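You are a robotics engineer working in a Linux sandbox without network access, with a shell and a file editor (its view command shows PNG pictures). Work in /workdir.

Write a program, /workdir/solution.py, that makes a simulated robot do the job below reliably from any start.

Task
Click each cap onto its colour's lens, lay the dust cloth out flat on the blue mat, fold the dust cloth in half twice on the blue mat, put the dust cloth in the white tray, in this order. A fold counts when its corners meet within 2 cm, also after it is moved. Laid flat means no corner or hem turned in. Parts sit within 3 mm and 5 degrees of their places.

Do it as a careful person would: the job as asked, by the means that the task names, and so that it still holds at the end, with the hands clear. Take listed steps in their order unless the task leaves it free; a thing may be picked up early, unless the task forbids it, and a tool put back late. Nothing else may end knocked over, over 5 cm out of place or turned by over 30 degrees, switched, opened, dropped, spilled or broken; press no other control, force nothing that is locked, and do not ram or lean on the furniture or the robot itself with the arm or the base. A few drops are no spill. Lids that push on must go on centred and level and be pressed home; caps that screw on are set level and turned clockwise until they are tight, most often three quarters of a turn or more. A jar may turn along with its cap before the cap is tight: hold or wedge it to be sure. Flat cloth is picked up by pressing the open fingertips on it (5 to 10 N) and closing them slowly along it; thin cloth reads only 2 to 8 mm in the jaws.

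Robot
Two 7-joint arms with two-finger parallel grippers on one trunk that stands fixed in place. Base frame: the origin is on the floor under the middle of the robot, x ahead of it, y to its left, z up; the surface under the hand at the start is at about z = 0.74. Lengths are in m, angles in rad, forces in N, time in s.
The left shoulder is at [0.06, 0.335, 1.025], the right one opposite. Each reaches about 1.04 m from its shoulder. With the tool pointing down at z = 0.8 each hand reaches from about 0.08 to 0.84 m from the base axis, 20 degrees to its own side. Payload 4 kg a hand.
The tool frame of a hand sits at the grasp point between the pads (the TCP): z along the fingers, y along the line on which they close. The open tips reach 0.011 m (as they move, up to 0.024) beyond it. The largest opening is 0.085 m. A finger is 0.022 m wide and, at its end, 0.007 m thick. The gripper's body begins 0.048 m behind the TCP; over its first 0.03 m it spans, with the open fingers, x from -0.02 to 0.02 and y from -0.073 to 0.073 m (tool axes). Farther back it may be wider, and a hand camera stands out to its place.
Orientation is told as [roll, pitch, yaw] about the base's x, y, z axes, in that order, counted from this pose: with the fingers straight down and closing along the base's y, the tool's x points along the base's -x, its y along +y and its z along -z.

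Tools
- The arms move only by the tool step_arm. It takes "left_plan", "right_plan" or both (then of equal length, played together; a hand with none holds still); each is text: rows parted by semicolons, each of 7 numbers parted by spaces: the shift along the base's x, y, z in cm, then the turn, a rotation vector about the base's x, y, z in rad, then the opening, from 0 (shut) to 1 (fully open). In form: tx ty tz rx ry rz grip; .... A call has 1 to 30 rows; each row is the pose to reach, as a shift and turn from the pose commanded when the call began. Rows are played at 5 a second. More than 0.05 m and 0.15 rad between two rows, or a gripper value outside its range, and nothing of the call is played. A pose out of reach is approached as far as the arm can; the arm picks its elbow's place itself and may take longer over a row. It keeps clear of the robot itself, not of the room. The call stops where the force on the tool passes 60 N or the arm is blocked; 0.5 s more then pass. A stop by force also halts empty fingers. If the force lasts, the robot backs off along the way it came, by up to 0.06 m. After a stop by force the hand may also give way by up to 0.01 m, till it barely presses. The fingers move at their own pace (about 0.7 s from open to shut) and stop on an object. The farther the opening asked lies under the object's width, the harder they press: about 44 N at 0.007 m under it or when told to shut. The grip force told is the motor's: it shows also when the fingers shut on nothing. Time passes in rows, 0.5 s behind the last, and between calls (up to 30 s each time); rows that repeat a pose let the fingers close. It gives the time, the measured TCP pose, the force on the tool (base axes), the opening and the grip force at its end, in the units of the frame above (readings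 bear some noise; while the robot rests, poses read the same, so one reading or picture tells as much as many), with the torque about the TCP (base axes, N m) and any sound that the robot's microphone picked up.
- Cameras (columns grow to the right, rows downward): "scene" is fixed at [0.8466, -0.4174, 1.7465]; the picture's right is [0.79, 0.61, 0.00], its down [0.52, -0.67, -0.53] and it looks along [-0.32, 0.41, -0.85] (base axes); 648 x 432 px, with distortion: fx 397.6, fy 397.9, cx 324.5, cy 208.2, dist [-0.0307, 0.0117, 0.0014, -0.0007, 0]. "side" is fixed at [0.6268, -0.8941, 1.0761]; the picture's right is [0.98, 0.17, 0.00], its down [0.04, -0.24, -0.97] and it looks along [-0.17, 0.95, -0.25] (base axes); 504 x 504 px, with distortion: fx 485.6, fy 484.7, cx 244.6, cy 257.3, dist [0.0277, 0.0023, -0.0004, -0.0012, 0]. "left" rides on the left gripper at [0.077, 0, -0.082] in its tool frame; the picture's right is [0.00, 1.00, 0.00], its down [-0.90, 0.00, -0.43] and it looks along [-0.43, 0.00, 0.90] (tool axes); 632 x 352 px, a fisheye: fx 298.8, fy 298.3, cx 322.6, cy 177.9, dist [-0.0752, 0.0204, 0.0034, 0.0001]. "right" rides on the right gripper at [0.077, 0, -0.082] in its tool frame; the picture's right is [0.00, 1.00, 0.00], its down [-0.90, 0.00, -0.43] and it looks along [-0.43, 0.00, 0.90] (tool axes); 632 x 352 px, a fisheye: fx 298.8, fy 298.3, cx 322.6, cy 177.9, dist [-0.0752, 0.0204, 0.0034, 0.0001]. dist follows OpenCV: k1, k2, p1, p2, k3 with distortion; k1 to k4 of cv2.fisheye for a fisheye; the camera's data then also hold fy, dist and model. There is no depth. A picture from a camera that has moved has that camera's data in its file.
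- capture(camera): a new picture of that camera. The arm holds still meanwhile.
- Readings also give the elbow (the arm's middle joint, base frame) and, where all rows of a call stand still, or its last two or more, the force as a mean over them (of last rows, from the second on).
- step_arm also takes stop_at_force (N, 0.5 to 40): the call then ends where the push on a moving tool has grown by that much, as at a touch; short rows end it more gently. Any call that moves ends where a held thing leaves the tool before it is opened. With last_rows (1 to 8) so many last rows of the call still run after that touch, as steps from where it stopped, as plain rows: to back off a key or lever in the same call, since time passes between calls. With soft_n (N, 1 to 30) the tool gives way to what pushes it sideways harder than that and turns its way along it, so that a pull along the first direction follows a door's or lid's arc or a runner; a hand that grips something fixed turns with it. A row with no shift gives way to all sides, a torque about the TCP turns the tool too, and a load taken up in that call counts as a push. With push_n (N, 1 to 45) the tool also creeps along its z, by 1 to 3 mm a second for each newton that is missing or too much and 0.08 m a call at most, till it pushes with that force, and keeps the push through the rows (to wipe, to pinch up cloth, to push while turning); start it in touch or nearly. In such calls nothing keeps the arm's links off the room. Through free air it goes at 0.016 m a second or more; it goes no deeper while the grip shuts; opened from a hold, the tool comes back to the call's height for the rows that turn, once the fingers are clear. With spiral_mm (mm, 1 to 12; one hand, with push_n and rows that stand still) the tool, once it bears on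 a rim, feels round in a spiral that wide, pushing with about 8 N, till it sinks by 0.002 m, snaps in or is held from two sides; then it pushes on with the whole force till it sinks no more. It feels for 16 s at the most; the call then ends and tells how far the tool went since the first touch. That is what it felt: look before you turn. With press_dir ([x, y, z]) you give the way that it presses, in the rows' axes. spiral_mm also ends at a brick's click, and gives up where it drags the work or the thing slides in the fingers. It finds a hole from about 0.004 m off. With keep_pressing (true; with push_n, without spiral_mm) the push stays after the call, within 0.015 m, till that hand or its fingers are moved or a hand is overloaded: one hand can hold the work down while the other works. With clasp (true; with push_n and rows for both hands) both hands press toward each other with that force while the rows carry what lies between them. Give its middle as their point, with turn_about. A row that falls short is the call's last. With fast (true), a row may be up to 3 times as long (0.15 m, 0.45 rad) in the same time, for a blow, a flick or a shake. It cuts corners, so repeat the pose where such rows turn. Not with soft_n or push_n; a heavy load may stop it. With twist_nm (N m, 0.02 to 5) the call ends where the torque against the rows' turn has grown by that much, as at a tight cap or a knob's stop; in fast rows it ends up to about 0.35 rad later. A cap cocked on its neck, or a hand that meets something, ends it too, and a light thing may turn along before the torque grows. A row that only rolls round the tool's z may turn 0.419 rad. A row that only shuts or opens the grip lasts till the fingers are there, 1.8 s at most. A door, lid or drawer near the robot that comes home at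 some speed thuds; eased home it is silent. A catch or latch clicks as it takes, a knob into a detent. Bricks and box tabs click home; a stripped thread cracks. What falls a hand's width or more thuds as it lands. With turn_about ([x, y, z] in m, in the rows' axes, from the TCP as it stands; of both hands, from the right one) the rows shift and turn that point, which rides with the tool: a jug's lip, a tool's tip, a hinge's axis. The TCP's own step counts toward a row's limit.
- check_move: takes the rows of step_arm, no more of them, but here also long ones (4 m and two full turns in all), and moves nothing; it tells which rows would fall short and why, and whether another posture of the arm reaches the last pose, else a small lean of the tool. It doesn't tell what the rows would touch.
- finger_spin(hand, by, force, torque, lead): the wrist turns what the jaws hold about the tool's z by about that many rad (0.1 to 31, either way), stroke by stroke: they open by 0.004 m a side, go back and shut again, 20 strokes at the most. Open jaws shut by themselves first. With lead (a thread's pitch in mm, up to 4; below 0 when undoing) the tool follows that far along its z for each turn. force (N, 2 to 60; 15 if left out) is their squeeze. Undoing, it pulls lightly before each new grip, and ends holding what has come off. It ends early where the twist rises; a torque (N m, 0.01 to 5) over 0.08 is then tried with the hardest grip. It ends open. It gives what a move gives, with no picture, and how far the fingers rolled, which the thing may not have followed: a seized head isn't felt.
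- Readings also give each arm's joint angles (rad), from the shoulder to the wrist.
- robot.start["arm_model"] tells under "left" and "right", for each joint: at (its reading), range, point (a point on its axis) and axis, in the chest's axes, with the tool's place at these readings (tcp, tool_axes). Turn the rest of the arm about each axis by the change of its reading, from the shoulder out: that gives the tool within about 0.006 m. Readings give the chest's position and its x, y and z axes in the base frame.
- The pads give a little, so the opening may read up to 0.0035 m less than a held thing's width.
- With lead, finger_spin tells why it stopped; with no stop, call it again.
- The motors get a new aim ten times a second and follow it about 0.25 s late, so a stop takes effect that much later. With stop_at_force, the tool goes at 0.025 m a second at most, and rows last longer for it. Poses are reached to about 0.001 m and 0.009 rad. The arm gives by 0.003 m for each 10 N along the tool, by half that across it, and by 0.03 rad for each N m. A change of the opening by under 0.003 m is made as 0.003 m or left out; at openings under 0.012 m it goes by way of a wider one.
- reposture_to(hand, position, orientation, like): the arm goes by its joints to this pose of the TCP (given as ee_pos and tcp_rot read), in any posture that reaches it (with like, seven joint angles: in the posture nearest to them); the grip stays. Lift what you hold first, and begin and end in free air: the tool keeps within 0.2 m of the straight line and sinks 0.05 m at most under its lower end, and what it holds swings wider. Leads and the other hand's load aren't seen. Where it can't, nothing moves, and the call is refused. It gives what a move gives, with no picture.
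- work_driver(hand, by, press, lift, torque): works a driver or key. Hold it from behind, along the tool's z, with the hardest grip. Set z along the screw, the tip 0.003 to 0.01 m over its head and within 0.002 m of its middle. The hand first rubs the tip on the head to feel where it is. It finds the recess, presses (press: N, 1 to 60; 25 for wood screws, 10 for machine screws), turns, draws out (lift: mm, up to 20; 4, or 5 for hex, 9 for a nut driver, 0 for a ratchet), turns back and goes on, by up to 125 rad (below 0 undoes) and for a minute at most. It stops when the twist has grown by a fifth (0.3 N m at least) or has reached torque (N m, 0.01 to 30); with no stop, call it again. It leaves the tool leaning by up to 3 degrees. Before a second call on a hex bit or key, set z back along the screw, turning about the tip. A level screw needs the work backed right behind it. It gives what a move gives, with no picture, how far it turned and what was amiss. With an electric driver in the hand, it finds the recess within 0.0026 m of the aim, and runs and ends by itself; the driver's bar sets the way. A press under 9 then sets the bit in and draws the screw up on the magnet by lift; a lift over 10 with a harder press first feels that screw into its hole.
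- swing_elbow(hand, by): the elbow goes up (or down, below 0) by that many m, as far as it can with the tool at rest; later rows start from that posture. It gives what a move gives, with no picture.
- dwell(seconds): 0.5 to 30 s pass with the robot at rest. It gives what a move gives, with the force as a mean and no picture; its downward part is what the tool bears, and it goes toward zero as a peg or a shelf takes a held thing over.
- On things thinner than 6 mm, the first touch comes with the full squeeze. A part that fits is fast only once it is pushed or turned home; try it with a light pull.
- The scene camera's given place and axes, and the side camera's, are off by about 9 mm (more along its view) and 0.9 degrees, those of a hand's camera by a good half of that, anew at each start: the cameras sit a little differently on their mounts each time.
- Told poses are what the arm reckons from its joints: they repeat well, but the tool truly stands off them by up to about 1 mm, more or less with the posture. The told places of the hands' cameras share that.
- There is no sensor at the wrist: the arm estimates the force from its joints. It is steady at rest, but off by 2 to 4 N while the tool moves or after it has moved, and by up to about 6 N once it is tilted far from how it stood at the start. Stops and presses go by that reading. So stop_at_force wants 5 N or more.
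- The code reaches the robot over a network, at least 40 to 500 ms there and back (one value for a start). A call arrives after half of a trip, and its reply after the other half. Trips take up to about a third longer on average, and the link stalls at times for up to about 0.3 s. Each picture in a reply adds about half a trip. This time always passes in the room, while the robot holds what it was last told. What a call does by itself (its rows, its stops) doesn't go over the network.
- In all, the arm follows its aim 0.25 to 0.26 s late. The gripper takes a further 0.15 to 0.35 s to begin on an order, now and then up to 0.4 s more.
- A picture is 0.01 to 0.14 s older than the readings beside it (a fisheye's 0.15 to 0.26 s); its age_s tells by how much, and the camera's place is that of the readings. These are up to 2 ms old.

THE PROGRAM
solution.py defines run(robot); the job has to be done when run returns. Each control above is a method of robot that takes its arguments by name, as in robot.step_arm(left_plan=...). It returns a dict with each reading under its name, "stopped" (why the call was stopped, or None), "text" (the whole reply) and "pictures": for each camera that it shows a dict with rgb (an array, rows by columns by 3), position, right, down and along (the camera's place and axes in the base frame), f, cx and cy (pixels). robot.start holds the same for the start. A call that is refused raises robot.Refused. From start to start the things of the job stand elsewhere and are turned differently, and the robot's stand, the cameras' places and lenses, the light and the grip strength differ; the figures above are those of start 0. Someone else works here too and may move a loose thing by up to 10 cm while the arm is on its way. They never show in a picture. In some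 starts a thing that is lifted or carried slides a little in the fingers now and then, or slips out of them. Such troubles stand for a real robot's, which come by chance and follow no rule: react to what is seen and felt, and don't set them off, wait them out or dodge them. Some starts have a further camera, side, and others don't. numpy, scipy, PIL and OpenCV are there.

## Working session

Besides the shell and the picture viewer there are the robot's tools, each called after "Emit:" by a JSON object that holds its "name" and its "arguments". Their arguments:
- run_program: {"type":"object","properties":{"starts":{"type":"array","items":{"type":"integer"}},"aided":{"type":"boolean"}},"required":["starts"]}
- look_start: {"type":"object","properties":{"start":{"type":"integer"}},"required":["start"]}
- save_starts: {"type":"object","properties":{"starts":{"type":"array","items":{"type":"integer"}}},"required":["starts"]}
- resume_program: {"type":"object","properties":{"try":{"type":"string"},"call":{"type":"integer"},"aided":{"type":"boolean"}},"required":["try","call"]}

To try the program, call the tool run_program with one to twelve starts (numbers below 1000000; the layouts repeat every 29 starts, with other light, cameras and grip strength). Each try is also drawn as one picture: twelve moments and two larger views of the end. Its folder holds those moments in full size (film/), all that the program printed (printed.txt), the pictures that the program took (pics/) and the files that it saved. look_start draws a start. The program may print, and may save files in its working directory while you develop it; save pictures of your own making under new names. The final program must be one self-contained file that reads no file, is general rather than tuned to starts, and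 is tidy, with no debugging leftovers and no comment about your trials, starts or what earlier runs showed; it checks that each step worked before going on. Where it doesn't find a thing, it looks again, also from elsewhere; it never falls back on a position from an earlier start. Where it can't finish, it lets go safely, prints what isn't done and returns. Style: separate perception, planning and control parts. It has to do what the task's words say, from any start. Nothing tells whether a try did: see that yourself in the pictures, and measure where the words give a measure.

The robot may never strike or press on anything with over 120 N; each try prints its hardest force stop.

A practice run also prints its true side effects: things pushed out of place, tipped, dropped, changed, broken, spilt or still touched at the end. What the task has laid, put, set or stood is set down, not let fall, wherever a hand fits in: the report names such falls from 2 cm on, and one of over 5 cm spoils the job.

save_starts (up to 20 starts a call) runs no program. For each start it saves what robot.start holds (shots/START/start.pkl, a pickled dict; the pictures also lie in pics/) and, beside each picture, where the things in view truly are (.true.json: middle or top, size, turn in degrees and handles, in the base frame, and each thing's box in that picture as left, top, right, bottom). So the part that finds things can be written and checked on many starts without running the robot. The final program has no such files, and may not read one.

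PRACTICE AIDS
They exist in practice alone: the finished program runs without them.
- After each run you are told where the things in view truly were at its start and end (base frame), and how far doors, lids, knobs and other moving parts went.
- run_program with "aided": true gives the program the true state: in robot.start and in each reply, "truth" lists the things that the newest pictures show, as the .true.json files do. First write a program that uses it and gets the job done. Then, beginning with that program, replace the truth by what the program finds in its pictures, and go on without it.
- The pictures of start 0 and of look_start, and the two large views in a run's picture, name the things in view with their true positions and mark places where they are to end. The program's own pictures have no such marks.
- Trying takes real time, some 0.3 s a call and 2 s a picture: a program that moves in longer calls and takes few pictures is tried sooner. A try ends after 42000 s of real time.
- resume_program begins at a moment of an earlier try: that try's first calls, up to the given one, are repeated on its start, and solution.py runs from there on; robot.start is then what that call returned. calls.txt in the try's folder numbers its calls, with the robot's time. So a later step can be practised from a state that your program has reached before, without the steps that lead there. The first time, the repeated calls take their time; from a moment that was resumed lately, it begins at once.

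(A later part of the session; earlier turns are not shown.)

```bash
cd /workdir && cat src/50_clothjob.py
```

```text
# ---------------------------------------------------------------------------
# Control: the cloth
# ---------------------------------------------------------------------------

PLEAT_WIDTHS = (0.00175, 0.0045)
CLOTH_TRIES = 12


class ClothWork:
    """Both hands spread the cloth, fold it twice and put it in the tray."""

    def __init__(self, arms, site):
        self.arms, self.site, self.mat = arms, site, site.mat
        self.tray = None
        self.folds = 0
        self.spreads = 0
        self.shakes = 0

    def finish(self):
        """Goes on from wherever a trouble has left the cloth; tells whether it lies folded in the tray."""
        for _ in range(CLOTH_TRIES):
            try:
                if self.folds < 2:
                    self.fold_again(self.fold_once(*self.lay_flat()))
                self.stow()
                return True
            except Trouble as trouble:
                print(f"cloth: {trouble}")
                log("TROUBLE", trouble); log_cloth(self.arms, "then")  # DEV
                self.let_go()
        return False

    def lift(self, hands, height):
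        self.arms.follow([{hand: pose._replace(p=pose.p + height * UP) for hand in hands if (pose := self.arms.pose(hand))}])

    def rise(self):
        """Lifts the hands that are near the table."""
        low = [hand for hand in HANDS if self.arms.pose(hand).p[2] < TABLE_Z + 0.12]
        if low:
            self.lift(low, 0.07)

    def slip_off(self, hand):
        """Opens a hand and draws it back along its fingers."""
        pose = self.arms.pose(hand)
        pose = pose._replace(grip=max(pose.grip, 0.3))
        back = pose._replace(p=pose.p - 0.045 * pose.R[:, 2])
        self.arms.follow([{hand: pose}, {hand: back}, {hand: back._replace(p=point(back.p, max(back.p[2], TABLE_Z + 0.16)))}])

    def let_go(self):
        """Sets down what the hands hold, and takes them clear, as far as each of these moves succeeds."""
        aloft = [hand for hand in HANDS if self.arms.holds(hand) and tips_of(self.arms.pose(hand))[2] > MAT_Z + 0.05][:1]
        others = sorted((hand for hand in HANDS if hand not in aloft), key=lambda hand: -SIDE[hand] * self.arms.pose(hand).p[1])
        for move, hands in ((self.slip_off, others), (self.step_aside, others), (self.trail, aloft)):
            for hand in hands:
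                with suppress(Trouble):
                    move(hand)

    def step_aside(self, hand):
        self.arms.straighten(hand, aside_pose(hand, self.mat))

    def trail(self, hand):
        self.arms.follow(trailing_way(hand, self.arms.pose(hand), self.mat), step=0.035)
        self.slip_off(hand)
        self.folds = 0

    def carry(self, ways, step):
        """Moves the held cloth, and checks that the hands still have it."""
        self.arms.follow(ways, step=step)
        if not all(self.arms.holds(hand) for hand in ways[0]):
            raise Trouble("it has left the fingers")

    def look_over(self):
        """Lifts both hands over the mat and takes their pictures."""
        self.rise()
        self.arms.travel({hand: overview_pose(hand, self.mat) for hand in HANDS})
        views = self.arms.look(*HANDS)
        log_cloth(self.arms, "overview")  # DEV
        return views

    def overview(self):
        """The cloth's outline; once it has been on its way to the tray, it is looked for there too."""
        views = self.look_over()
        return Outline(views + [self.look_at_tray("left")] if self.tray else views, self.mat)

    def take_hold(self, closings, outline, radius):
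        """Presses the open fingertips on the cloth, if it still lies as it did, closes them along it and lifts it a little."""
        starts = {hand: poses[0] for hand, poses in closings.items()}
        self.arms.travel({hand: pose._replace(p=pose.p + 0.046 * UP) for hand, pose in starts.items()})
        self.arms.follow([starts], stop_at_force=15)
        if not all(outline.matches(view, tips_of(pose)[:2], radius) for view, pose in zip(self.arms.look(*starts), starts.values())):
            log(" match", DEBUG["match"])  # DEV
            raise Trouble("it has been moved")
        self.arms.play({hand: [pose._replace(p=pose.p + self.arms.pose(hand).p - poses[0].p) for pose in poses]
                        for hand, poses in closings.items()}, push_n=9, press_dir=DOWNWARD)
        self.lift(starts, 0.025)
        log(" pinch", DEBUG["match"], [rel_near(self.arms, hand) for hand in starts])  # DEV

    def pinch(self, nips, outline, radius):
        self.take_hold({hand: [nip_pose(nip, 0.004)._replace(grip=share * nip.opening) for share in (1, 1, 0, 0)]
                        for hand, nip in nips.items()}, outline, radius)

    def has_pleat(self, hand):
        return PLEAT_WIDTHS[0] < self.arms.width(hand) < PLEAT_WIDTHS[1]

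    def unpinch(self, nips):
        """Sets the pleats down and opens the fingers along the cloth, which smooths them out."""
        self.arms.follow([{hand: nip_pose(nip, 0.003)._replace(grip=0) for hand, nip in nips.items()}])
        self.arms.play({hand: [self.arms.pose(hand)._replace(grip=share * nip.opening) for share in (0, 0, 1)]
                        for hand, nip in nips.items()}, push_n=5, press_dir=DOWNWARD)
        self.lift(nips, 0.04)

    def take_corner(self, hand, corner):
        """Looks at a corner from close by and pinches it, anew after each miss; gives the corner as it was taken."""
        nip = corner_nip(hand, corner)[0]
        for attempt in range(5):
            self.arms.travel({hand: nip_pose(nip, 0.14)._replace(grip=1)})
            outline = Outline(self.arms.look(hand), self.mat)
            was = corner.xy  # DEV
            corner = outline.corner_near(corner.xy, 0.04)
            if corner is None or corner_nip(hand, corner) is None:
                raise Trouble("a corner is not where it was")
            k = true_corners(self.arms, 0); log(" corner", hand, "%.2f" % corner.flaw, "moved", corner.xy - was, "err", k is not None and min(corner.xy - k[:, :2], key=np.linalg.norm))  # DEV
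            nip = corner_nip(hand, corner)[0]
            self.pinch({hand: nip}, outline, 0.05)
            if self.has_pleat(hand) or attempt >= 2 and self.arms.holds(hand):
                return corner
            self.unpinch({hand: nip})
        raise Trouble("the fingers got no hold of a corner")

    def spread(self, corners):
        self.spreads += 1
        if hand_gap(self.arms.pose("left"), nip_pose(corner_nip("right", corners["right"])[0], 0.14)) < 0.1:
            self.arms.travel({"left": aside_pose("left", self.mat)})
        corners["right"] = self.take_corner("right", corners["right"])
        self.arms.follow([{"right": SpreadPlan(corners, self.mat).making_room("right")}])
        corners["left"] = self.take_corner("left", corners["left"])
        plan = SpreadPlan(corners, self.mat)
        self.carry(plan.hang(), 0.04)
        self.arms.follow(plan.lay(), step=0.025)
        log(" laid", [rel_near(self.arms, hand) for hand in HANDS])  # DEV
        self.arms.follow(plan.release(), step=0.012)

    def shake_out(self, outline):
        """Undoes folds and tangles, each time from another side, so that other corners show."""
        hand, nip = loose_end(outline, self.mat, -2.0 + 2.4 * self.shakes)
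        self.shakes += 1
        self.arms.travel({other: aside_pose(other, self.mat) for other in HANDS if other != hand})
        self.pinch({hand: nip}, outline, 0.05)
        if not self.arms.holds(hand):
            raise Trouble("the fingers closed on nothing")
        self.trail(hand)
        self.spreads = 0

    def slide(self, strokes):
        """Presses the shut fingertips on the cloth and slides it over the mat."""
        self.arms.travel({hand: nip_pose(start, 0.05) for hand, (start, _) in strokes.items()})
        self.arms.follow([{hand: nip_pose(start, 0.004) for hand, (start, _) in strokes.items()}])
        self.arms.play({hand: [between(nip_pose(start, 0.004), nip_pose(end, 0.004), share) for share in (0, 0, *np.linspace(0, 1, 11))]
                        for hand, (start, end) in strokes.items()}, push_n=6, press_dir=DOWNWARD)
        log(" slide", [(a.xy, b.xy - a.xy) for a, b in strokes.values()])  # DEV
        self.lift(strokes, 0.03)

    def lay_flat(self):
        """Works on the cloth till it lies flat; gives its outline and its corners."""
        smoothed = 0
        for _ in range(10):
            outline = self.overview()
            corners = outline.flat_corners()
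            log("flat?", corners is not None, DEBUG["flat"], "area %.3f" % (outline.area / CLOTH_SIZE.prod()))  # DEV
            if corners is not None and (smoothed or not self.spreads):
                self.folds = self.spreads = 0
                return outline, corners
            smoothed = smoothed + 1 if outline.area > 0.9 * CLOTH_SIZE.prod() and smoothed < 3 else 0
            if smoothed:
                self.slide(drawing_strokes(outline, self.mat))
            elif self.folds == 0 and self.spreads < 4 and (corners := short_edge(outline.corners())):
                log("spread", DEBUG["pairs"][:3], [k.xy for k in corners.values()])  # DEV
                self.spread(corners)
            else:
                self.shake_out(outline)
        raise Trouble("it does not lie flat")

    def pinch_middles(self, nips, outline, outward):
        """Pinches the middles of edges, and checks that as much cloth lies on either side of each hand."""
        self.pinch(nips, outline, 0.2)
        for view, hand in zip(self.arms.look(*nips), nips):
            off = to_middle(cloth_rim(view, self.mat), tips_of(self.arms.pose(hand))[:2], outward[hand])
            log(" off", hand, off, DEBUG["ends"])  # DEV
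            if not self.has_pleat(hand) or off is not None and np.linalg.norm(off) > 0.006:
                self.unpinch(nips)
                raise Trouble("the fingers missed the middle of an edge")

    def fold_once(self, outline, corners):
        """Leaves the left hand on the crease; gives the rectangle of the halved cloth."""
        plan = FirstFoldPlan(corners, self.mat, self.site.table_edge)
        self.pinch_middles(plan.nips, outline, {hand: nip.yaw for hand, nip in plan.nips.items()})
        self.folds = 1
        self.carry(plan.hang(), 0.03)
        self.carry(plan.lay(), 0.025)
        self.arms.follow(plan.release(), step=0.03)
        self.lift(["right"], 0.08)
        self.arms.travel({"right": looking_pose(plan.goal.middle - 0.03 * plan.goal.axes[1], FOLD_YAW + np.pi, 0.26)})
        return self.halved(plan.goal)

    def halved(self, goal):
        outline, beyond = Outline(self.arms.look("right"), self.mat), self.site.table_edge + 0.005
        half = outline.sheet(HALF_SIZE, goal, beyond)
        log_cloth(self.arms, "half"); log("half", np.array(half), outline.fits(half, HALF_SIZE, beyond), DEBUG["fits"])  # DEV
        if not outline.fits(half, HALF_SIZE, beyond):
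            raise Trouble("the first fold is askew")
        return half

    def fold_again(self, half):
        plan = SecondFoldPlan(half, self.site.table_edge)
        first, *others = plan.approach()
        self.arms.travel(first)
        self.arms.follow(others)
        self.arms.follow(plan.scoop(), step=0.006)
        log(" scoop overhang", plan.overhang, rel_near(self.arms, "right"))  # DEV
        if not self.has_pleat("right"):
            raise Trouble("the fingers did not get both corners")
        held = {hand: tips_of(self.arms.pose(hand))[:2] for hand in HANDS}
        self.carry(plan.flip(held), 0.045)
        left, right = (lower_corner(view, near, half.axes * [[-SIDE[hand]], [1]])
                       for hand, view, near in zip(HANDS, self.arms.look(*HANDS), half.corners[[1, 0]]))
        corner = Rectangle(*right, azimuth(left - right), 0, 0)
        log_stack(self.arms, "rot %.0f moved %s" % (np.degrees(corner.yaw - half.yaw), _fmt((corner.middle - half.corners[0]) @ half.axes.T)), corner)  # DEV
        landing = plan.land(held, corner)
        self.arms.follow(landing, step=0.015)
        log_stack(self.arms, "landed", corner); self.arms.look("right")  # DEV
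        self.arms.follow(plan.release(landing[-1]), step=0.015)
        log_stack(self.arms, "released", corner)  # DEV
        self.folds = 2
        self.lift(HANDS, 0.08)
        self.arms.travel({"left": overview_pose("left", self.mat)})
        self.arms.straighten("right", overview_pose("right", self.mat))

    def quartered(self, outline):
        """The rectangle of the twice folded cloth."""
        folded = outline.sheet(QUARTER_SIZE)
        log("folded", np.array(folded), "area %.3f" % (4 * outline.area / np.prod(CLOTH_SIZE)), outline.fits(folded, QUARTER_SIZE), DEBUG["fits"])  # DEV
        if not outline.fits(folded, QUARTER_SIZE) and not DEBUG.get("lenient"):
            self.folds = 1
            raise Trouble("the second fold is askew")
        return folded

    def note_tray(self, hand, view, least):
        """Keeps the tray's place if a view confirms at least that share of its outline."""
        tray, confirmed = find_tray(view, self.site.mats[hand])
        log("tray", hand, tray and np.array(tray), confirmed, truth(self.arms.reading).get("white tray", {}).get("top"))  # DEV
        if confirmed >= least:
            self.tray = tray

    def look_at_tray(self, hand):
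        self.arms.travel({other: aside_pose(other, self.mat) for other in HANDS if other != hand})
        self.arms.travel({hand: tray_poses(self.mat)[hand]})
        view = self.arms.look(hand)[0]
        self.note_tray(hand, view, 0.7)
        return view

    def stow(self):
        outline = self.overview()
        plan = StowPlan(self.quartered(outline))
        for hand in HANDS:
            if self.tray is None:
                self.look_at_tray(hand)
        if self.tray is None:
            raise Trouble("the tray is not in sight")
        self.arms.travel({"right": aside_pose("right", self.mat)})
        gaps(self.arms, "before", plan.yaw - np.pi)  # DEV
        self.take_hold({"left": plan.clamp()}, outline, 0.15)
        gaps(self.arms, "clamped", plan.yaw - np.pi)  # DEV
        if not self.arms.holds("left"):
            raise Trouble("the fingers missed the crease")
        self.carry(plan.carry(self.tray), 0.03)
        self.note_tray("left", self.arms.look("left")[0], 0.5)
        gaps(self.arms, "carried", self.tray.yaw)  # DEV
        self.arms.follow(plan.lower(self.tray), step=0.03)
        gaps(self.arms, "lowered", self.tray.yaw)  # DEV
        self.arms.follow(plan.release(self.tray))
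        self.rise()
        outline = Outline([self.look_at_tray("left")], self.mat)
        gaps(self.arms, "stowed", self.tray.yaw); log("in tray", self.tray.outside(outline.border).max())  # DEV
        self.quartered(outline)
        if self.tray.outside(outline.border).max() > -0.002:
            raise Trouble("it is not all inside the tray")
```

```bash
cd /workdir && cat src/24_clothplan.py
```

```text
# ---------------------------------------------------------------------------
# Planning: where to take hold of the cloth
# ---------------------------------------------------------------------------

SIDE = {"left": 1, "right": -1}
CORNER_INSET = np.array([0.02, 0.013])
CORNER_OPENING = 0.45
# A pinch on the lying cloth: the fingers close at xy, along the edge there.
Nip = namedtuple("Nip", "xy yaw tilt opening")


def overview_pose(hand, mat):
    return Pose(np.array([mat.x - 0.06, mat.y + SIDE[hand] * 0.16, TABLE_Z + 0.33]), tool(SIDE[hand] * np.pi / 2, -0.25), 1)


def aside_pose(hand, mat):
    return Pose(np.array([mat.x - 0.2, SIDE[hand] * 0.45, TABLE_Z + 0.28]), tool(SIDE[hand] * np.pi / 2), 1)


def looking_pose(xy, yaw, height):
    """The pose whose camera looks down on a place, clear of the fingers."""
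    return Pose(point(xy + 0.054 * heading(yaw), TABLE_Z + height), tool(yaw, -0.25), 1)


def tray_poses(mat):
    """For each hand, a pose from which its camera sees the table to the left of the mat."""
    beside = mat.middle + [-0.03, mat.width / 2 + 0.14]
    return {"left": looking_pose(beside, np.pi / 2, 0.3),
            "right": tips_at("right", beside - [0.08, 0.27], 0.27, tool(-np.pi / 2, 0.1), 1)}


def nip_at(hand, xy, yaw, opening):
    """The pinch in reach, both fingertips level, that tilts and turns least from a yaw; None where there is none."""
    options = [(turned, tilt) for turned in (0, -0.17, 0.17, -0.35, 0.35) for tilt in np.arange(-0.75, 0.31, 0.025)]
    for turned, tilt in sorted(options, key=lambda option: 0.35 * abs(option[0]) + abs(option[1])):
        nip = Nip(xy, yaw + turned, tilt, opening)
        if wrist_distance(hand, *nip_pose(nip, 0.04)[:2]) <= WRIST_REACH + 0.005:
            return nip
    return None


def nip_pose(nip, height):
    """The pose with the fingers' lowest edges at a height over the pinch."""
    R = tool(nip.yaw, nip.tilt)
    past = FINGER_HALF_WIDTH * np.clip(nip.tilt / 0.3, -1, 1) * np.cos(nip.tilt) * heading(nip.yaw)
    edge = FINGER_HALF_WIDTH * abs(np.sin(nip.tilt))
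    return Pose(point(nip.xy + past, MAT_Z + height + edge) - TIP_AHEAD * R[:, 2], R, nip.opening)


def corner_nip(hand, corner):
    """The pinch at a corner, and the turn that brings its trailing edge round toward the robot."""
    trailing = corner.ahead if hand == "left" else corner.behind
    xy = corner.xy + CORNER_INSET @ [heading(trailing), heading(trailing + SIDE[hand] * np.pi / 2)]
    swing = wrap(np.pi - trailing)

    def room(nip):
        first = winding(hand, nip_pose(nip, 0))
        last = winding(hand, Pose(np.array([0.6, SIDE[hand] * 0.13, 0.85]), tool(nip.yaw + swing), 0))
        return min(abs(wrap(first)), abs(wrap(last)), 0.5) - max(nip.tilt, 0) - 9 * (abs(last - first + swing) > np.pi) - 0.01 * first

    nips = [nip for way in (1, -1) if (nip := nip_at(hand, xy, trailing + way * np.pi / 2, CORNER_OPENING))]
    if not nips:
        return None
    nip = max(nips, key=room)
    return nip._replace(tilt=min(nip.tilt, -0.3)) if hand == "left" else nip, swing


def short_edge(corners):
    """The two corners, by hand, that most likely end one short edge of the cloth, and can be held uncrossed."""
    pairs = []
    for right in corners:
        for left in corners:
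            way = left.xy - right.xy
            span, across = np.linalg.norm(way), azimuth(way)
            if 0.11 < span < CLOTH_SIZE[1] + 0.015 and corner_nip("left", left) and corner_nip("right", right):
                twist = abs(wrap(right.ahead - across)) + abs(wrap(left.behind - across - np.pi))
                crossed = max(0, abs(wrap(across - np.pi / 2)) - 1.6)
                pairs.append((left.flaw + right.flaw + twist + 5 * crossed, len(pairs), {"left": left, "right": right}))
    DEBUG["pairs"] = [round(p[0], 2) for p in sorted(pairs)]  # DEV
    return min(pairs)[2] if pairs else None


# ---------------------------------------------------------------------------
# Planning: ways for the held cloth
# ---------------------------------------------------------------------------

class SpreadPlan:
    """Hangs the cloth by two corners in front of the table and draws it over the edge on to the mat."""

    def __init__(self, corners, mat):
        self.nips, self.swings = ({hand: corner_nip(hand, corners[hand])[k] for hand in HANDS} for k in (0, 1))
        self.origin = np.array([mat.x - mat.length / 2, np.clip(0, mat.y - 0.04, mat.y + 0.04)])
        self.across = azimuth(corners["left"].xy - corners["right"].xy)

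    def making_room(self, hand):
        """Where the hand that has its corner waits, leaning away from the other corner."""
        nip = self.nips[hand]
        toward = self.across + (np.pi if hand == "left" else 0)
        return tips_at(hand, nip.xy, 0.03, leaned(tool(nip.yaw), toward, 0.45))

    def both(self, ahead, height, lean, grip=0.0, share=1.0, half_span=CLOTH_SIZE[1] / 2 - CORNER_INSET[1] - 0.003):
        across = heading(np.pi / 2 + (1 - share) * wrap(self.across - np.pi / 2))
        return {hand: tips_at(hand, self.origin + [ahead, 0] + SIDE[hand] * half_span * across, height,
                              leaned(tool(self.nips[hand].yaw + share * self.swings[hand]), 0, lean), grip)
                for hand in HANDS}

    def hang(self):
        return [self.both(0.13, 0.18, 0, share=0.6, half_span=0.12), self.both(0.03, 0.36, -0.25), self.both(-0.045, 0.36, -0.3)]

    def lay(self):
        """Ends with a small step back, so that the leading hem does not roll under."""
        return [self.both(-0.045, 0.30, -0.3), self.both(0.025, 0.28, -0.15), self.both(0.265, 0.06, 0.25),
                self.both(0.425, 0.035, 0.3), self.both(0.415, 0.007, 0.3)]

    def release(self):
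        return [self.both(0.415, 0.05, 0.3, 0.3)]


def loose_end(outline, mat, toward):
    """A hand, and its pinch on the part of the cloth that juts out farthest toward an azimuth."""
    inner = outline.chart.xy[outline.depths > min(0.02, 0.7 * outline.depths.max())]
    for xy in inner[np.argsort(-inner @ heading(toward))][::50]:
        hand = "left" if xy[1] > mat.y else "right"
        if xy[0] > mat.x - mat.length / 2 + 0.015 and (nip := nip_at(hand, xy, SIDE[hand] * np.pi / 2, CORNER_OPENING)):
            return hand, nip
    raise Trouble("no part of the cloth is in reach")


def trailing_way(hand, pose, mat):
    """Lets the cloth hang out from one hand, and trails it down across the mat."""
    R = tool(azimuth(-pose.R[:, 0]))
    stops = [(tips_of(pose)[:2] - mat.middle, 0.36), ([-0.05, -0.1 * SIDE[hand]], 0.4), ([0.02, 0.17 * SIDE[hand]], 0.015)]
    return [{hand: tips_at(hand, mat.middle + xy, height, R)} for xy, height in stops]


def stroke(hand, start, end):
    """The shut fingertips' places at the two ends of a slide."""
    nip = nip_at(hand, max(start, end, key=lambda xy: np.linalg.norm(xy - SHOULDER[hand][:2])), np.pi, 0)
    if nip is None:
        raise Trouble("a corner is out of reach")
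    return [nip._replace(xy=xy, tilt=min(nip.tilt, -0.3)) for xy in (start, end)]


def drawing_strokes(outline, mat):
    """Strokes that draw the cloth by two corners to the mat's free end: it gets taut, and what is turned under rolls out."""
    sheet = outline.sheet(CLOTH_SIZE)
    end = 1 if sheet.x < mat.x else -1
    goal = np.array([mat.x + end * (mat.length / 2 - 0.012), np.clip(sheet.y, mat.y - 0.07, mat.y + 0.07)])
    strokes = {}
    for hand in HANDS:
        outward = np.array([end, SIDE[hand]])
        corner, inset = outline.border[np.argmax(outline.border @ (outward @ sheet.axes))], 0.013 * outward @ sheet.axes
        strokes[hand] = stroke(hand, corner - inset, goal + [0, SIDE[hand] * (CLOTH_SIZE[1] / 2 + 0.004)] - inset)
    return strokes


EDGE_INSET = 0.02
EDGE_OPENING = 0.5
FOLD_YAW = np.radians(20)
OVERHANG = 0.033


class FirstFoldPlan:
    """Lifts the cloth by the middles of its long edges, so that it hangs in halves, and lays it down aslant.

    The two left corners end up just over the table's edge, where a finger can get under both.
    """

    def __init__(self, corners, mat, table_edge):
        near_right, far_right, far_left, near_left = corners
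        self.nips = {}
        for hand, near, far in (("left", near_left, far_left), ("right", near_right, far_right)):
            yaw = azimuth(far - near) + SIDE[hand] * np.pi / 2
            self.nips[hand] = nip_at(hand, (near + far) / 2 - EDGE_INSET * heading(yaw), yaw, EDGE_OPENING)
        self.half_span = np.linalg.norm(self.nips["left"].xy - self.nips["right"].xy) / 2 - 0.001
        overhanging = np.array([table_edge - OVERHANG, min(0.15, mat.y + 0.17)])
        self.goal = Rectangle(*(overhanging + HALF_SIZE * [0.5, -0.5] @ Rectangle(0, 0, FOLD_YAW, 0, 0).axes), FOLD_YAW, *HALF_SIZE)

    def both(self, ahead, height, lean, grip=0.0):
        crease = self.goal.length / 2 - 0.0235 + ahead
        return {hand: tips_at(hand, self.goal.middle + np.array([crease, SIDE[hand] * self.half_span]) @ self.goal.axes, height,
                              leaned(tool(FOLD_YAW + SIDE[hand] * np.pi / 2), FOLD_YAW, -lean), grip) for hand in HANDS}

    def hang(self):
        return [self.both(0, 0.2, 0.1), self.both(-0.27, 0.2, 0.25), self.both(-0.26, 0.14, 0.25)]

    def lay(self):
        return [self.both(-0.056, 0.04, 0.3), self.both(0, 0.01, 0.45)]

    def release(self):
        return [{"right": self.both(0.025, 0.05, 0.45, 0.3)["right"]}]


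SCOOP_INSET = 0.016
SCOOP_LEAN = 1.35
SCOOP_OPENING = 0.6
SCOOP_LOSS = 0.016
LANDING_LEAN = -0.15
TUNE = {"more": 0.0, "scale": 1.0}  # DEV
# Shares of the way across, and the hands' heights there: just enough to peel the cloth up to its middle.
FLIP_ARC = ([0, 0.025, 0.1, 0.25, 0.4, 0.6, 0.8, 0.95], [0.01, 0.045, 0.078, 0.102, 0.095, 0.07, 0.045, 0.03])


class SecondFoldPlan:
    """The right hand takes the overhanging corners and turns them over; the left, still on the crease, goes along."""

    def __init__(self, half, table_edge):
        self.half = half
        self.along, self.across = half.axes
        side = half.corners[3] - SCOOP_INSET * self.across
        self.spot = side + self.along * (table_edge - 0.01 - side[0]) / self.along[0]
        self.overhang = (self.spot - side) @ self.along

    def axes(self, lean, roll=0.0):
        return turn(self.half.yaw * UP) @ leaned(tool(np.pi / 2 - roll), 0, lean)

    def lower_finger_at(self, back, z, R, grip=SCOOP_OPENING):
        upward = R[:, 1] * np.sign(R[2, 1])
        tip = point(self.spot - back * self.along, z)
        return {"right": Pose(tip + upward * grip * FULL_OPENING / 2 - tip_ahead(grip) * R[:, 2], R, grip)}

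    def approach(self):
        level = self.axes(SCOOP_LEAN)
        return [{"right": tips_at("right", [0.45, self.spot[1] - 0.1], 0.17, tool(-np.pi / 2), SCOOP_OPENING)},
                self.lower_finger_at(0.01, TABLE_Z + 0.12, self.axes(0.9, np.pi)),
                {"right": Pose(point(self.spot - 0.03 * self.along, TABLE_Z + 0.12), self.axes(1.0, np.pi / 2), SCOOP_OPENING)},
                self.lower_finger_at(0.03, TABLE_Z + 0.08, self.axes(1.1)), self.lower_finger_at(0.04, TABLE_Z + 0.02, level),
                self.lower_finger_at(0.035, TABLE_Z - 0.031, level), self.lower_finger_at(0, TABLE_Z - 0.031, level)]

    def scoop(self):
        level = self.axes(SCOOP_LEAN)
        return [self.lower_finger_at(0.002, TABLE_Z - 0.005, level),
                *(self.lower_finger_at(0.003, TABLE_Z + 0.008, level, grip) for grip in (0.4, 0.25, 0.1, 0, 0, 0))]

    def over(self, held, corner, share, height, least_lean=0.7):
        """Both hands a share of the way from where they held the upper half to over the lower half's corners."""
        span = (held["left"] - held["right"]) @ self.along - 0.003
        inserted = self.overhang - SCOOP_LOSS
        landings = {"right": [inserted, 0.02], "left": [inserted + span, 0.023]}
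        right, left = (held[hand] + share * (corner.middle + landings[hand] @ corner.axes - held[hand]) for hand in landings)
        roll = min(np.pi, 1.2 * np.arccos(1 - 2 * share))
        R = turn((corner.yaw - self.half.yaw) * UP) @ self.axes(max(least_lean, SCOOP_LEAN - 0.5 * roll), roll)
        return {"right": Pose(point(right, MAT_Z + 0.003 + height) - TIP_AHEAD * R[:, 2], R, 0),
                "left": tips_at("left", left, height + (TUNE["more"] - 0.02) * np.sin(roll),
                                leaned(tool(corner.yaw + np.pi / 2 + roll), corner.yaw, -0.45))}

    def flip(self, held):
        corner = Rectangle(*self.half.corners[0], self.half.yaw, 0, 0)
        return [self.over(held, corner, share, TUNE["scale"] * np.interp(share, *FLIP_ARC))
                for share in (1 - np.cos(np.linspace(0, 2.7, 21))) / 2]

    def land(self, held, corner):
        return [self.over(held, corner, 1, 0.022, 0.5), self.over(held, corner, 1, 0.009, LANDING_LEAN)]

    def release(self, poses):
        """The right hand's front finger stays over the corners while the other one opens away from them."""
        left, right = poses["left"], poses["right"]
        pin = point(tips_of(right), MAT_Z + 0.007)
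        ways = [Pose(pin - grip * FULL_OPENING / 2 * right.R[:, 1] - tip_ahead(grip) * right.R[:, 2], right.R, grip)
                for grip in (0, 0.15, 0.2, 0.25, 0.3, 0.35, 0.4, 0.4, 0.4)]
        return [*({"right": pose} for pose in ways), {"right": ways[-1]._replace(p=ways[-1].p + 0.04 * UP)},
                {"left": tips_at("left", tips_of(left)[:2] + 0.025 * self.along, 0.05, left.R, 0.3)}]


CLAMP_INSET = 0.028
CLAMP_WIDTH = 0.05
CLAMP_LEAN = 0.17


class StowPlan:
    """The left hand clamps the folded cloth at its last bend and draws it over the wall into the tray."""

    def __init__(self, folded):
        self.across = folded.axes[1]
        self.yaw = folded.yaw + np.pi
        self.lead = folded.width / 2 - CLAMP_INSET
        self.spot = folded.middle + self.lead * self.across

    def clamp(self):
        """One finger stays on top of the layers, while the other slides in over the mat and takes up the bend."""
        R = leaned(tool(self.yaw), azimuth(-self.across), CLAMP_LEAN)
        outward = R[:, 1] * np.sign(R[:2, 1] @ self.across)
        inner = point(self.spot, MAT_Z + 0.006 - CLAMP_WIDTH * outward[2])
        grips = CLAMP_WIDTH / FULL_OPENING * np.array([1, 1, 1, *np.linspace(0.94, 0.25, 12), 0, 0, 0])
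        places = [inner + grip * FULL_OPENING / 2 * outward - tip_ahead(grip) * R[:, 2] for grip in grips]
        return [Pose(point(place, places[0][2]), R, grip) for place, grip in zip(places, grips)]

    @staticmethod
    def at(tray, ahead, height, grip=0.0):
        return {"left": tips_at("left", tray.middle + ahead * tray.axes[1], height, tool(tray.yaw + np.pi), grip)}

    def carry(self, tray):
        """The way to just before the tray's wall; none for a cloth that is there already."""
        ahead = (self.spot - tray.middle) @ tray.axes[1]
        return [{"left": tips_at("left", self.spot + 0.03 * self.across, 0.04, tool(self.yaw))},
                *(self.at(tray, *stop) for stop in ((-0.26, 0.05), (-0.16, 0.075)) if stop[0] > ahead)]

    def lower(self, tray):
        return [self.at(tray, 0, 0.07), self.at(tray, self.lead - 0.015, 0.055), self.at(tray, self.lead + 0.012, 0.015)]

    def release(self, tray):
        return [self.at(tray, self.lead + 0.015, 0.06, 0.2)]
```

```bash
cd /workdir && cat src/10_see.py src/12_table.py src/16_cloth.py src/18_tray.py
```

```text
# ---------------------------------------------------------------------------
# Perception: cameras
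# ---------------------------------------------------------------------------

# Hue range in degrees, least saturation, least brightness, and the RGB weights that bring it out.
PAINTS = {
    "purple": (250, 310, 0.16, 0.2, (0, -1, 1)),
    "red": (340, 372, 0.25, 0.25, (1, -1.3, 0.3)),
    "yellow": (43, 72, 0.36, 0.4, (0, 1, -1)),
    "green": (100, 170, 0.18, 0.15, (-1, 1, 0)),
    "blue": (205, 235, 0.44, 0.3, (-1, 0, 1)),
    "mat": (195, 245, 0.14, 0.15, (-1, 0, 1)),
    "table": (26, 100, 0.03, 0.42, (1, 0, -1)),
    "cloth": (-10, 48, 0.46, 0.2, (1, -0.2, -0.8)),
    "warm": (-25, 62, 0.18, 0.2, (1, -0.2, -0.8)),
}
CAP_COLOURS = ("purple", "red", "yellow", "green", "blue")


class View:
    """A picture and its camera, whose told place is corrected by a mount (shift and turn)."""

    def __init__(self, picture, mount):
        self.rgb = picture["rgb"]  # DEV
        self.smooth = cv2.GaussianBlur(np.float32(picture["rgb"]) / 255, (0, 0), 0.6)
        self.hsv = cv2.cvtColor(self.smooth, cv2.COLOR_RGB2HSV)
        self.mount = mount
        self.told_place = np.array(picture["position"], float)
        self.told_axes = Rotation.from_matrix(np.array([picture[k] for k in ("right", "down", "along")]).T).as_matrix()
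        self.focal = np.array([picture["f"], picture.get("fy", picture["f"])])
        self.middle = np.array([picture["cx"], picture["cy"]])
        self.matrix = np.array([[self.focal[0], 0, self.middle[0]], [0, self.focal[1], self.middle[1]], [0, 0, 1]])
        self.fisheye = picture.get("model") == "fisheye"
        self.dist = np.array(picture.get("dist", [0] * 5), float)
        value = self.hsv[..., 2]
        self.brightness = value / np.percentile(np.append(value[self.paint("table")], 0.6), 60)

    def frame(self, mount=None):
        mount = self.mount if mount is None else mount
        return self.told_place + self.told_axes @ mount[:3], self.told_axes @ turn(mount[3:])

    def bearings(self, pixels):
        """Unit rays through pixels, in the camera's own axes."""
        undistort = cv2.fisheye.undistortPoints if self.fisheye else cv2.undistortPoints
        flat = undistort(np.asarray(pixels, float).reshape(-1, 1, 2), self.matrix, self.dist).reshape(-1, 2)
        rays = np.column_stack([flat, np.ones(len(flat))])
        return rays / np.linalg.norm(rays, axis=1, keepdims=True)

    def on_level(self, bearings, z, mount=None):
        """Where rays meet the level z."""
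        place, axes = self.frame(mount)
        rays = bearings @ axes.T
        return place[:2] + rays[:, :2] * ((z - place[2]) / np.minimum(rays[:, 2:], -0.02))

    def project(self, points):
        place, axes = self.frame()
        x, y, z = np.moveaxis((np.asarray(points, float) - place) @ axes, -1, 0)
        k = self.dist
        if self.fisheye:
            radius = np.maximum(np.hypot(x, y), 1e-9)
            angle = np.minimum(np.arctan2(radius, z), 1.5)
            scale = angle * np.polyval([*k[::-1], 1], angle ** 2) / radius
            x, y = x * scale, y * scale
        else:
            x, y = x / np.maximum(z, 1e-3), y / np.maximum(z, 1e-3)
            r2 = x * x + y * y
            scale = np.polyval([k[4], k[1], k[0], 1], r2)
            x, y = (x * scale + 2 * k[2] * x * y + k[3] * (r2 + 2 * x * x),
                    y * scale + 2 * k[3] * x * y + k[2] * (r2 + 2 * y * y))
        return np.stack([x, y], -1) * self.focal + self.middle

    def paint(self, name):
        """The pixels of a named colour."""
        low, high, saturation, brightness, _ = PAINTS[name]
        hue = (self.hsv[..., 0] - low) % 360
        return (hue <= high - low) & (self.hsv[..., 1] >= saturation) & (self.hsv[..., 2] >= brightness)

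    def edges(self, name):
        """The edges of a named colour, to a fraction of a pixel."""
        return edges(self.smooth @ np.float32(PAINTS[name][4]))


def edges(level, contrast=0.08):
    """Where an image passes the middle between its highs and lows nearby."""
    window = np.ones((7, 7), np.uint8)
    high, low = cv2.dilate(level, window), cv2.erode(level, window)
    level = level - (high + low) / 2
    found = []
    for step in ((0, 1), (1, 0)):
        ahead = np.roll(level, np.negative(step), (0, 1))
        crossing = (level * ahead < 0) & (high - low > contrast) & (np.abs(level - ahead) > 0.1 * (high - low))
        rows, columns = np.nonzero(crossing[:-1, :-1])
        share = level[rows, columns] / (level[rows, columns] - ahead[rows, columns])
        found.append(np.column_stack([columns + share * step[1], rows + share * step[0]]))
    return np.vstack(found)


class Chart:
    """A square grid over a part of the table: rows along x, columns along y."""

    def __init__(self, low, high, cell):
        self.low, self.cell = np.array(low, float), cell
        self.xy = np.stack(np.meshgrid(*(np.arange(a, b, cell) for a, b in zip(low, high)), indexing="ij"), -1)

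    def draw(self, view, image, z):
        """An image of a view as it would look from straight above, were all of it at the level z."""
        pixels = view.project(np.dstack([self.xy, np.full(self.xy.shape[:2], z)])).astype(np.float32)
        return cv2.remap(image.astype(np.float32), pixels[..., 0], pixels[..., 1], cv2.INTER_LINEAR)

    def place(self, cells):
        return self.low + self.cell * np.asarray(cells, float)

    def read(self, image, xy):
        cells = np.moveaxis((np.asarray(xy, float) - self.low) / self.cell, -1, 0)
        return ndimage.map_coordinates(image.astype(np.float32), cells.reshape(2, -1), order=1).reshape(cells.shape[1:])


def grown(mask, pixels):
    size = 2 * abs(pixels) + 1
    change = cv2.dilate if pixels > 0 else cv2.erode
    return change(mask.astype(np.uint8), cv2.getStructuringElement(cv2.MORPH_ELLIPSE, (size, size))) > 0


def patches(mask, least=1):
    """The connected parts of a mask, the largest first."""
    count, labels, stats, _ = cv2.connectedComponentsWithStats(mask.astype(np.uint8))
    sizes = stats[1:, cv2.CC_STAT_AREA]
    return [labels == k + 1 for k in np.argsort(-sizes) if sizes[k] >= least]


def within(mask, pixels):
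    columns, rows = np.round(pixels).astype(int).T
    return mask[rows.clip(0, mask.shape[0] - 1), columns.clip(0, mask.shape[1] - 1)]


# ---------------------------------------------------------------------------
# Perception: the mat and the cameras' mounts
# ---------------------------------------------------------------------------

class Rectangle(namedtuple("Rectangle", "x y yaw length width")):
    @property
    def middle(self):
        return np.array([self.x, self.y])

    @property
    def axes(self):
        return np.array([heading(self.yaw), heading(self.yaw + np.pi / 2)])

    @property
    def corners(self):
        signs = np.array([[-1, -1], [1, -1], [1, 1], [-1, 1]])
        return self.middle + (signs * [self.length / 2, self.width / 2]) @ self.axes

    def outside(self, xy):
        """How far points lie outside it; below 0 inside."""
        return (np.abs((xy - self.middle) @ self.axes.T) - [self.length / 2, self.width / 2]).max(-1)

    @classmethod
    def around(cls, xy):
        """The smallest one round some points, with its length along the side nearest to x."""
        middle, size, degrees = cv2.minAreaRect(np.float32(xy) * 1000)
        quarters = round(degrees / 90)
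        length, width = size[::-1] if quarters % 2 else size
        return cls(middle[0] / 1000, middle[1] / 1000, np.radians(degrees - 90 * quarters), length / 1000, width / 1000)


def rough_mat(views):
    """The largest area of the mat's colour that the views show on the table."""
    chart = Chart((0.3, -0.9), (1.1, 0.9), 0.005)
    seen = np.max([chart.draw(view, grown(view.paint("mat"), -1), MAT_Z) for view in views], 0) > 0.5
    found = patches(grown(grown(seen, -3), 3), 2000)
    if not found:
        raise Trouble("the blue mat is not in sight")
    return Rectangle.around(chart.xy[found[0]])


def mat_border(view, mat):
    """Rays to where the mat meets the bare table."""
    pixels = view.edges("mat")
    beside_table = grown(grown(view.paint("table"), -1), 4) & ~grown(grown(view.paint("cloth"), -1), 5)
    pixels = pixels[within(grown(grown(view.paint("mat"), -2), 5) & beside_table, pixels)]
    rays = view.bearings(pixels)
    xy = view.on_level(rays, MAT_Z)
    place = view.frame()[0]
    steep = np.linalg.norm(xy - place[:2], axis=1) < 1.4 * (place[2] - MAT_Z)
    return rays[steep & (np.abs(mat.outside(xy)) < 0.04)][::2]


def calibrate(views, mat, doubt=0.01):
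    """Fits one camera's mount so that all its views agree on a mat, known to within some doubt; gives the mat."""
    borders = [mat_border(view, mat) for view in views]

    def errors(guess):
        mount, shape = guess[:6], Rectangle(*guess[6:])
        gaps = [np.minimum(*(shape.outside(view.on_level(rays, z, mount)) for z in (TABLE_Z, MAT_Z)))
                for view, rays in zip(views, borders)]
        return np.concatenate(gaps)

    spread = [0.005, 0.005, 0.008] + [0.009] * 3 + [doubt * share for share in (1, 1, 2, 1.5, 1.5)]
    guess = fit(errors, [0] * 6 + list(mat), spread, narrowing(0.02, 0.001))
    views[0].mount[:] = guess[:6]
    DEBUG.update(cal=np.median(np.abs(errors(guess))), n=[len(b) for b in borders])  # DEV
    return Rectangle(*guess[6:])



def table_front(views, mat):
    """The x of the table's front edge: where the colour next changes on the way from the mat to the robot."""
    front = mat.x - mat.length / 2
    chart = Chart((front - 0.07, mat.y - mat.width / 2), (front - 0.003, mat.y + mat.width / 2), 0.001)
    change = 0
    for view in views:
        place = view.frame()[0]
        if abs(place[0] - front) < place[2] - TABLE_Z:
            seen = chart.draw(view, view.smooth, TABLE_Z)
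            on_table = (chart.draw(view, view.paint("table"), TABLE_Z)[-5:] > 0.99).all(0) & seen.any(2).all(0)
            steps = np.linalg.norm(ndimage.gaussian_filter1d(seen, 1, axis=0, order=1), axis=2)
            change = change + np.minimum(steps[:, on_table], 0.02).sum(1)
    DEBUG["front"] = change  # DEV
    return chart.low[0] + chart.cell * np.argmax(change[:-4]) if np.max(change) > 1 else None


# ---------------------------------------------------------------------------
# Perception: the cloth
# ---------------------------------------------------------------------------

CLOTH_SIZE = np.array([0.398, 0.298])
HALF_SIZE = CLOTH_SIZE / [2, 1]
QUARTER_SIZE = CLOTH_SIZE / 2 - [0, 0.005]
FOLD_PLAY = 0.013
# A corner of an outline: the azimuths of its edges, counter-clockwise ahead and behind, and how far from square it is.
Corner = namedtuple("Corner", "xy ahead behind flaw")


def cloth_and_bare(view, mat):
    """The pixels that show the cloth, and those that show what it lies on. On the mat, all that is warm is cloth."""
    rows, columns = view.hsv.shape[:2]
    coarse = view.on_level(view.bearings(np.mgrid[2:columns:4, 2:rows:4].T), MAT_Z)
    on_mat = cv2.resize(mat.outside(coarse).reshape(-1, (columns + 1) // 4), (columns, rows)) < -0.006
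    blue = view.paint("mat")
    lit = view.hsv[..., 2] > 0.7 * np.median(np.append(view.hsv[..., 2][blue & on_mat], 0.4))
    table = view.paint("table") & (view.hsv[..., 1] < 0.33) & ~on_mat
    return view.paint("cloth") | view.paint("warm") & on_mat & lit, (blue | table) & lit


def cloth_rim(view, mat):
    """The exact points where a view shows the cloth ending on what it lies on."""
    cloth, bare = cloth_and_bare(view, mat)
    pixels = view.edges("cloth")
    pixels = pixels[within(grown(cloth, 3) & grown(bare, 4), pixels)]
    return view.on_level(view.bearings(pixels), MAT_Z + 0.002) if len(pixels) else np.zeros((0, 2))


def to_middle(rim, xy, outward):
    """The way from a place near an edge of the cloth, along that edge, to its middle; None where its ends do not show."""
    axes = Rectangle(0, 0, outward, 0, 0).axes
    out, along = axes @ (rim - xy).T
    ends = [along[(np.abs(out + 0.012) < 0.016) & (way * along > 0.08)] for way in (1, -1)]
    DEBUG["ends"] = [np.median(end) for end in ends if len(end)]  # DEV
    return axes[1] * np.mean([np.median(end) for end in ends]) if min(map(len, ends)) > 5 else None


def lower_corner(view, near, axes):
    """Where an edge of the lying cloth ends, also in a hand's shadow. The axes point inward: across the edge, and along it."""
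    red, _, blue = np.moveaxis(view.smooth, -1, 0)
    warmth = (red - blue) / (red + blue + 0.05)
    pixels = edges(warmth, 0.3)
    pixels = pixels[within(grown(warmth > 0.25, 3) & grown(grown(warmth < -0.1, -1), 4), pixels)]
    rim = (view.on_level(view.bearings(pixels), MAT_Z + 0.003) - near) @ axes.T if len(pixels) else pixels
    x, y = rim[np.all(np.abs(rim - [0, 0.025]) < [0.03, 0.06], axis=1)].T
    if len(x) < 50:
        raise Trouble("the lower half is not in sight")
    inward, slope = fit(lambda values: x - values[0] - values[1] * y, [0, 0], [0.02, 0.2], narrowing(0.02, 0.001))
    end = y[np.abs(x - inward - slope * y) < 0.005].min() + 0.002
    return near + [inward + slope * end, end] @ axes


class Outline:
    """The cloth's outline from above, as some views agree on it."""

    def __init__(self, views, mat):
        self.mat = mat
        self.chart = chart = Chart(mat.middle - [0.36, 0.42], mat.middle + [0.26, 0.62], 0.002)
        drawn = np.max([chart.draw(view, np.dstack(cloth_and_bare(view, mat)), MAT_Z) for view in views], 0)
        found = patches(grown(grown((drawn[..., 0] > 0.3) & (drawn[..., 1] < 0.8), -1), 1), 1500)
        if not found:
            raise Trouble("the cloth is not in sight")
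        self.mask = ndimage.binary_fill_holes(grown(grown(found[0], 2), -2))
        self.area = self.mask.sum() * chart.cell ** 2
        self.depths = chart.cell * np.where(self.mask, ndimage.distance_transform_edt(self.mask) - 0.5,
                                            0.5 - ndimage.distance_transform_edt(~self.mask))
        cells = max(cv2.findContours(np.uint8(self.mask), cv2.RETR_EXTERNAL, cv2.CHAIN_APPROX_NONE)[0], key=len)
        self.border = evenly(chart.place(cells[:, 0, ::-1]), chart.cell)
        rim = np.vstack([cloth_rim(view, mat) for view in views])
        self.rim = rim[np.abs(self.depth(rim)) < 0.005]

    def depth(self, xy):
        """How far points lie inside the outline; below 0 outside."""
        charted = np.clip(xy, self.chart.xy[1, 1], self.chart.xy[-2, -2])
        return self.chart.read(self.depths, charted) - np.linalg.norm(xy - charted, axis=-1)

    def corners(self):
        """The outline's points that may be corners of the cloth, in counter-clockwise order."""
        ahead, behind = (np.roll(self.border, shift, 0) - self.border for shift in (-10, 10))
        angles = (np.arctan2(*behind.T[::-1]) - np.arctan2(*ahead.T[::-1])) % (2 * np.pi)
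        sharpest = (angles == ndimage.minimum_filter1d(angles, 17, mode="wrap")) & (angles < 2.25)
        found = []
        for index in np.nonzero(sharpest)[0]:
            sides = [line_through(self.border[(index + way * np.arange(3, 15)) % len(angles)]) for way in (1, -1)]
            (first, ahead, bent), (second, behind, more_bent) = sides
            share = np.linalg.lstsq(np.array([ahead, -behind]).T, second - first, rcond=None)[0][0]
            xy = first + share * ahead
            if np.linalg.norm(xy - self.border[index]) > 0.008:
                xy = self.border[index]
            skew = abs(wrap(azimuth(behind) - azimuth(ahead) - np.pi / 2))
            found.append(Corner(xy, azimuth(ahead), azimuth(behind), skew + 200 * (bent + more_bent)))
        return found

    def sheet(self, size, guess=None, beyond=0.0):
        """The rectangle of about this size that fits the part of the outline beyond some x."""
        guess = guess or Rectangle.around(self.border)
        rim = self.rim[self.rim[:, 0] > beyond]
        return Rectangle(*fit(lambda values: Rectangle(*values).outside(rim), [*guess[:3], *size],
                              [0.02, 0.02, 0.1, 0.01, 0.01], narrowing(0.02, 0.002)))

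    def corner_near(self, xy, radius, flaw=9.0):
        """The squarest corner near a place, or None."""
        near = [corner for corner in self.corners() if np.linalg.norm(corner.xy - xy) < radius and corner.flaw < flaw]
        return min(near, key=lambda corner: corner.flaw, default=None)

    def least_spans(self, corners):
        """The least length and the least width between facing points of the edges that join four corners."""
        count = len(self.border)
        ends = [np.linalg.norm(self.border - xy, axis=1).argmin() for xy in corners]
        sides = [self.border[np.int32(first + np.linspace(0.04, 0.96, 24) * ((last - first) % count)) % count]
                 for first, last in zip(ends, np.roll(ends, -1))]
        return np.array([np.linalg.norm(sides[k] - sides[k + 2][::-1], axis=1).min() for k in (1, 0)])

    def flat_corners(self):
        """The cloth's corners if it lies flat on the mat, lengthwise, with nothing turned in; else None."""
        corners = [self.corner_near(xy, 0.025, 0.55) for xy in self.sheet(CLOTH_SIZE).corners]
        DEBUG["flat"] = ["%.2f" % k.flaw if k else "-" for k in corners]  # DEV
        if None in corners:
            return None
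        corners = np.array([corner.xy for corner in corners])
        DEBUG["flat"] += [self.least_spans(corners), self.mat.outside(corners).max()]  # DEV
        flat = np.all(self.least_spans(corners) > CLOTH_SIZE - [0.008, 0.012]) and self.mat.outside(corners).max() < 0.002
        return corners if flat else None

    def fits(self, sheet, size, beyond=0.0):
        """Whether a sheet fitted to the outline has the size that it should, and nothing juts out from it."""
        off = sheet.outside(self.rim[self.rim[:, 0] > beyond])
        DEBUG["fits"] = (np.array(sheet[3:]) - size, np.percentile(off, [2, 10, 50, 90, 98]), len(off))  # DEV
        return np.all(np.abs(sheet[3:] - size) < FOLD_PLAY) and np.percentile(off, 98) < FOLD_PLAY

    def matches(self, view, xy, radius):
        """Whether a later view, also one from close by, shows the cloth round a place as it was."""
        cloth, bare = (mask[::4, ::4].ravel() for mask in cloth_and_bare(view, self.mat))
        rays = view.bearings(np.argwhere(np.ones(view.hsv[::4, ::4, 0].shape))[:, ::-1] * 4)
        depths = [self.depth(view.on_level(rays, MAT_Z + height)) for height in (0, 0.01, 0.02, 0.03)]
        near = np.linalg.norm(view.on_level(rays, MAT_Z) - xy, axis=1) < radius
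        wrong = cloth & (np.max(depths, 0) < -0.007) | bare & (depths[0] > 0.007)
        DEBUG["match"] = "%.3f" % ((wrong & near).sum() / ((cloth | bare) & near).sum())  # DEV
        return (wrong & near).sum() < 0.03 * ((cloth | bare) & near).sum()


def evenly(loop, spacing):
    """A closed line smoothed, turned counter-clockwise and evenly spaced."""
    loop = ndimage.gaussian_filter1d(loop, 1, axis=0, mode="wrap")
    if cv2.contourArea(np.float32(loop), oriented=True) < 0:
        loop = loop[::-1]
    loop = np.vstack([loop, loop[:1]])
    way = np.append(0, np.cumsum(np.linalg.norm(np.diff(loop, axis=0), axis=1)))
    return np.column_stack([np.interp(np.arange(0, way[-1], spacing), way, values) for values in loop.T])


def line_through(points):
    """The middle of some points, their direction from the first to the last, and their scatter across it."""
    middle = points.mean(0)
    _, spreads, (way, _) = np.linalg.svd(points - middle)
    return middle, way * np.sign(way @ (points[-1] - points[0])), spreads[1] / np.sqrt(len(points))


# ---------------------------------------------------------------------------
# Perception: the tray
# ---------------------------------------------------------------------------

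TRAY_SIZE = (0.265, 0.215)
TRAY_FLOOR_Z = 0.744
TRAY_RIM_Z = 0.77


def whiteness(view, mat):
    """How much less yellow than the table round the mat each pixel is; 0 for what is dark, blue or orange."""
    red, green, blue = cv2.split(view.smooth + 0.01)
    tint = np.log(2 * blue / (red + green))
    chart = Chart(mat.middle - 0.3, mat.middle + 0.3, 0.004)
    strip = (np.abs(mat.outside(chart.xy) - 0.009) < 0.004) & (chart.draw(view, view.paint("table"), TABLE_Z) > 0.99)
    if strip.sum() < 20:
        return np.zeros_like(tint)
    tint -= np.median(chart.draw(view, tint, TABLE_Z)[strip])
    return tint.clip(0) * (tint < 0.5) * (view.brightness > 0.55)


def find_tray(view, mat):
    """The white box beside the mat, and the share of its outline that the view confirms."""
    white = whiteness(view, mat)
    chart = Chart(mat.middle + [-0.28, 0.1], mat.middle + [0.28, 0.75], 0.004)
    seen = (chart.draw(view, white, TRAY_RIM_Z) > 0.1) & (mat.outside(chart.xy) > 0)
    found = patches(grown(grown(seen, -3), 3), 0.3 * np.prod(TRAY_SIZE) / chart.cell ** 2)
    if not found:
        return None, 0
    rough = Rectangle.around(chart.xy[found[0]])
    pixels = edges(np.minimum(white, 0.25), 0.09)
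    pixels = pixels[within(grown(view.paint("table") & (white < 0.06), 3), pixels)]
    rays = view.bearings(pixels)
    rays = rays[np.abs(rough.outside(view.on_level(rays, TRAY_RIM_Z))) < 0.05]
    levels = [view.on_level(rays, z) for z in np.linspace(TABLE_Z, TRAY_RIM_Z, 4)]

    def errors(guess):
        return np.min([Rectangle(*guess).outside(xy) for xy in levels], 0)

    tray = Rectangle(*fit(errors, [*rough[:3], *TRAY_SIZE], [0.03, 0.03, 0.1, 0.001, 0.001], narrowing(0.03, 0.002)))
    confirmed = levels[-1][np.abs(errors(tray)) < 0.004] - tray.middle
    sectors = np.bincount((np.arctan2(*confirmed.T) % (2 * np.pi) * 12 / np.pi).astype(int), minlength=24)
    return tray, np.mean(sectors >= 4)
```

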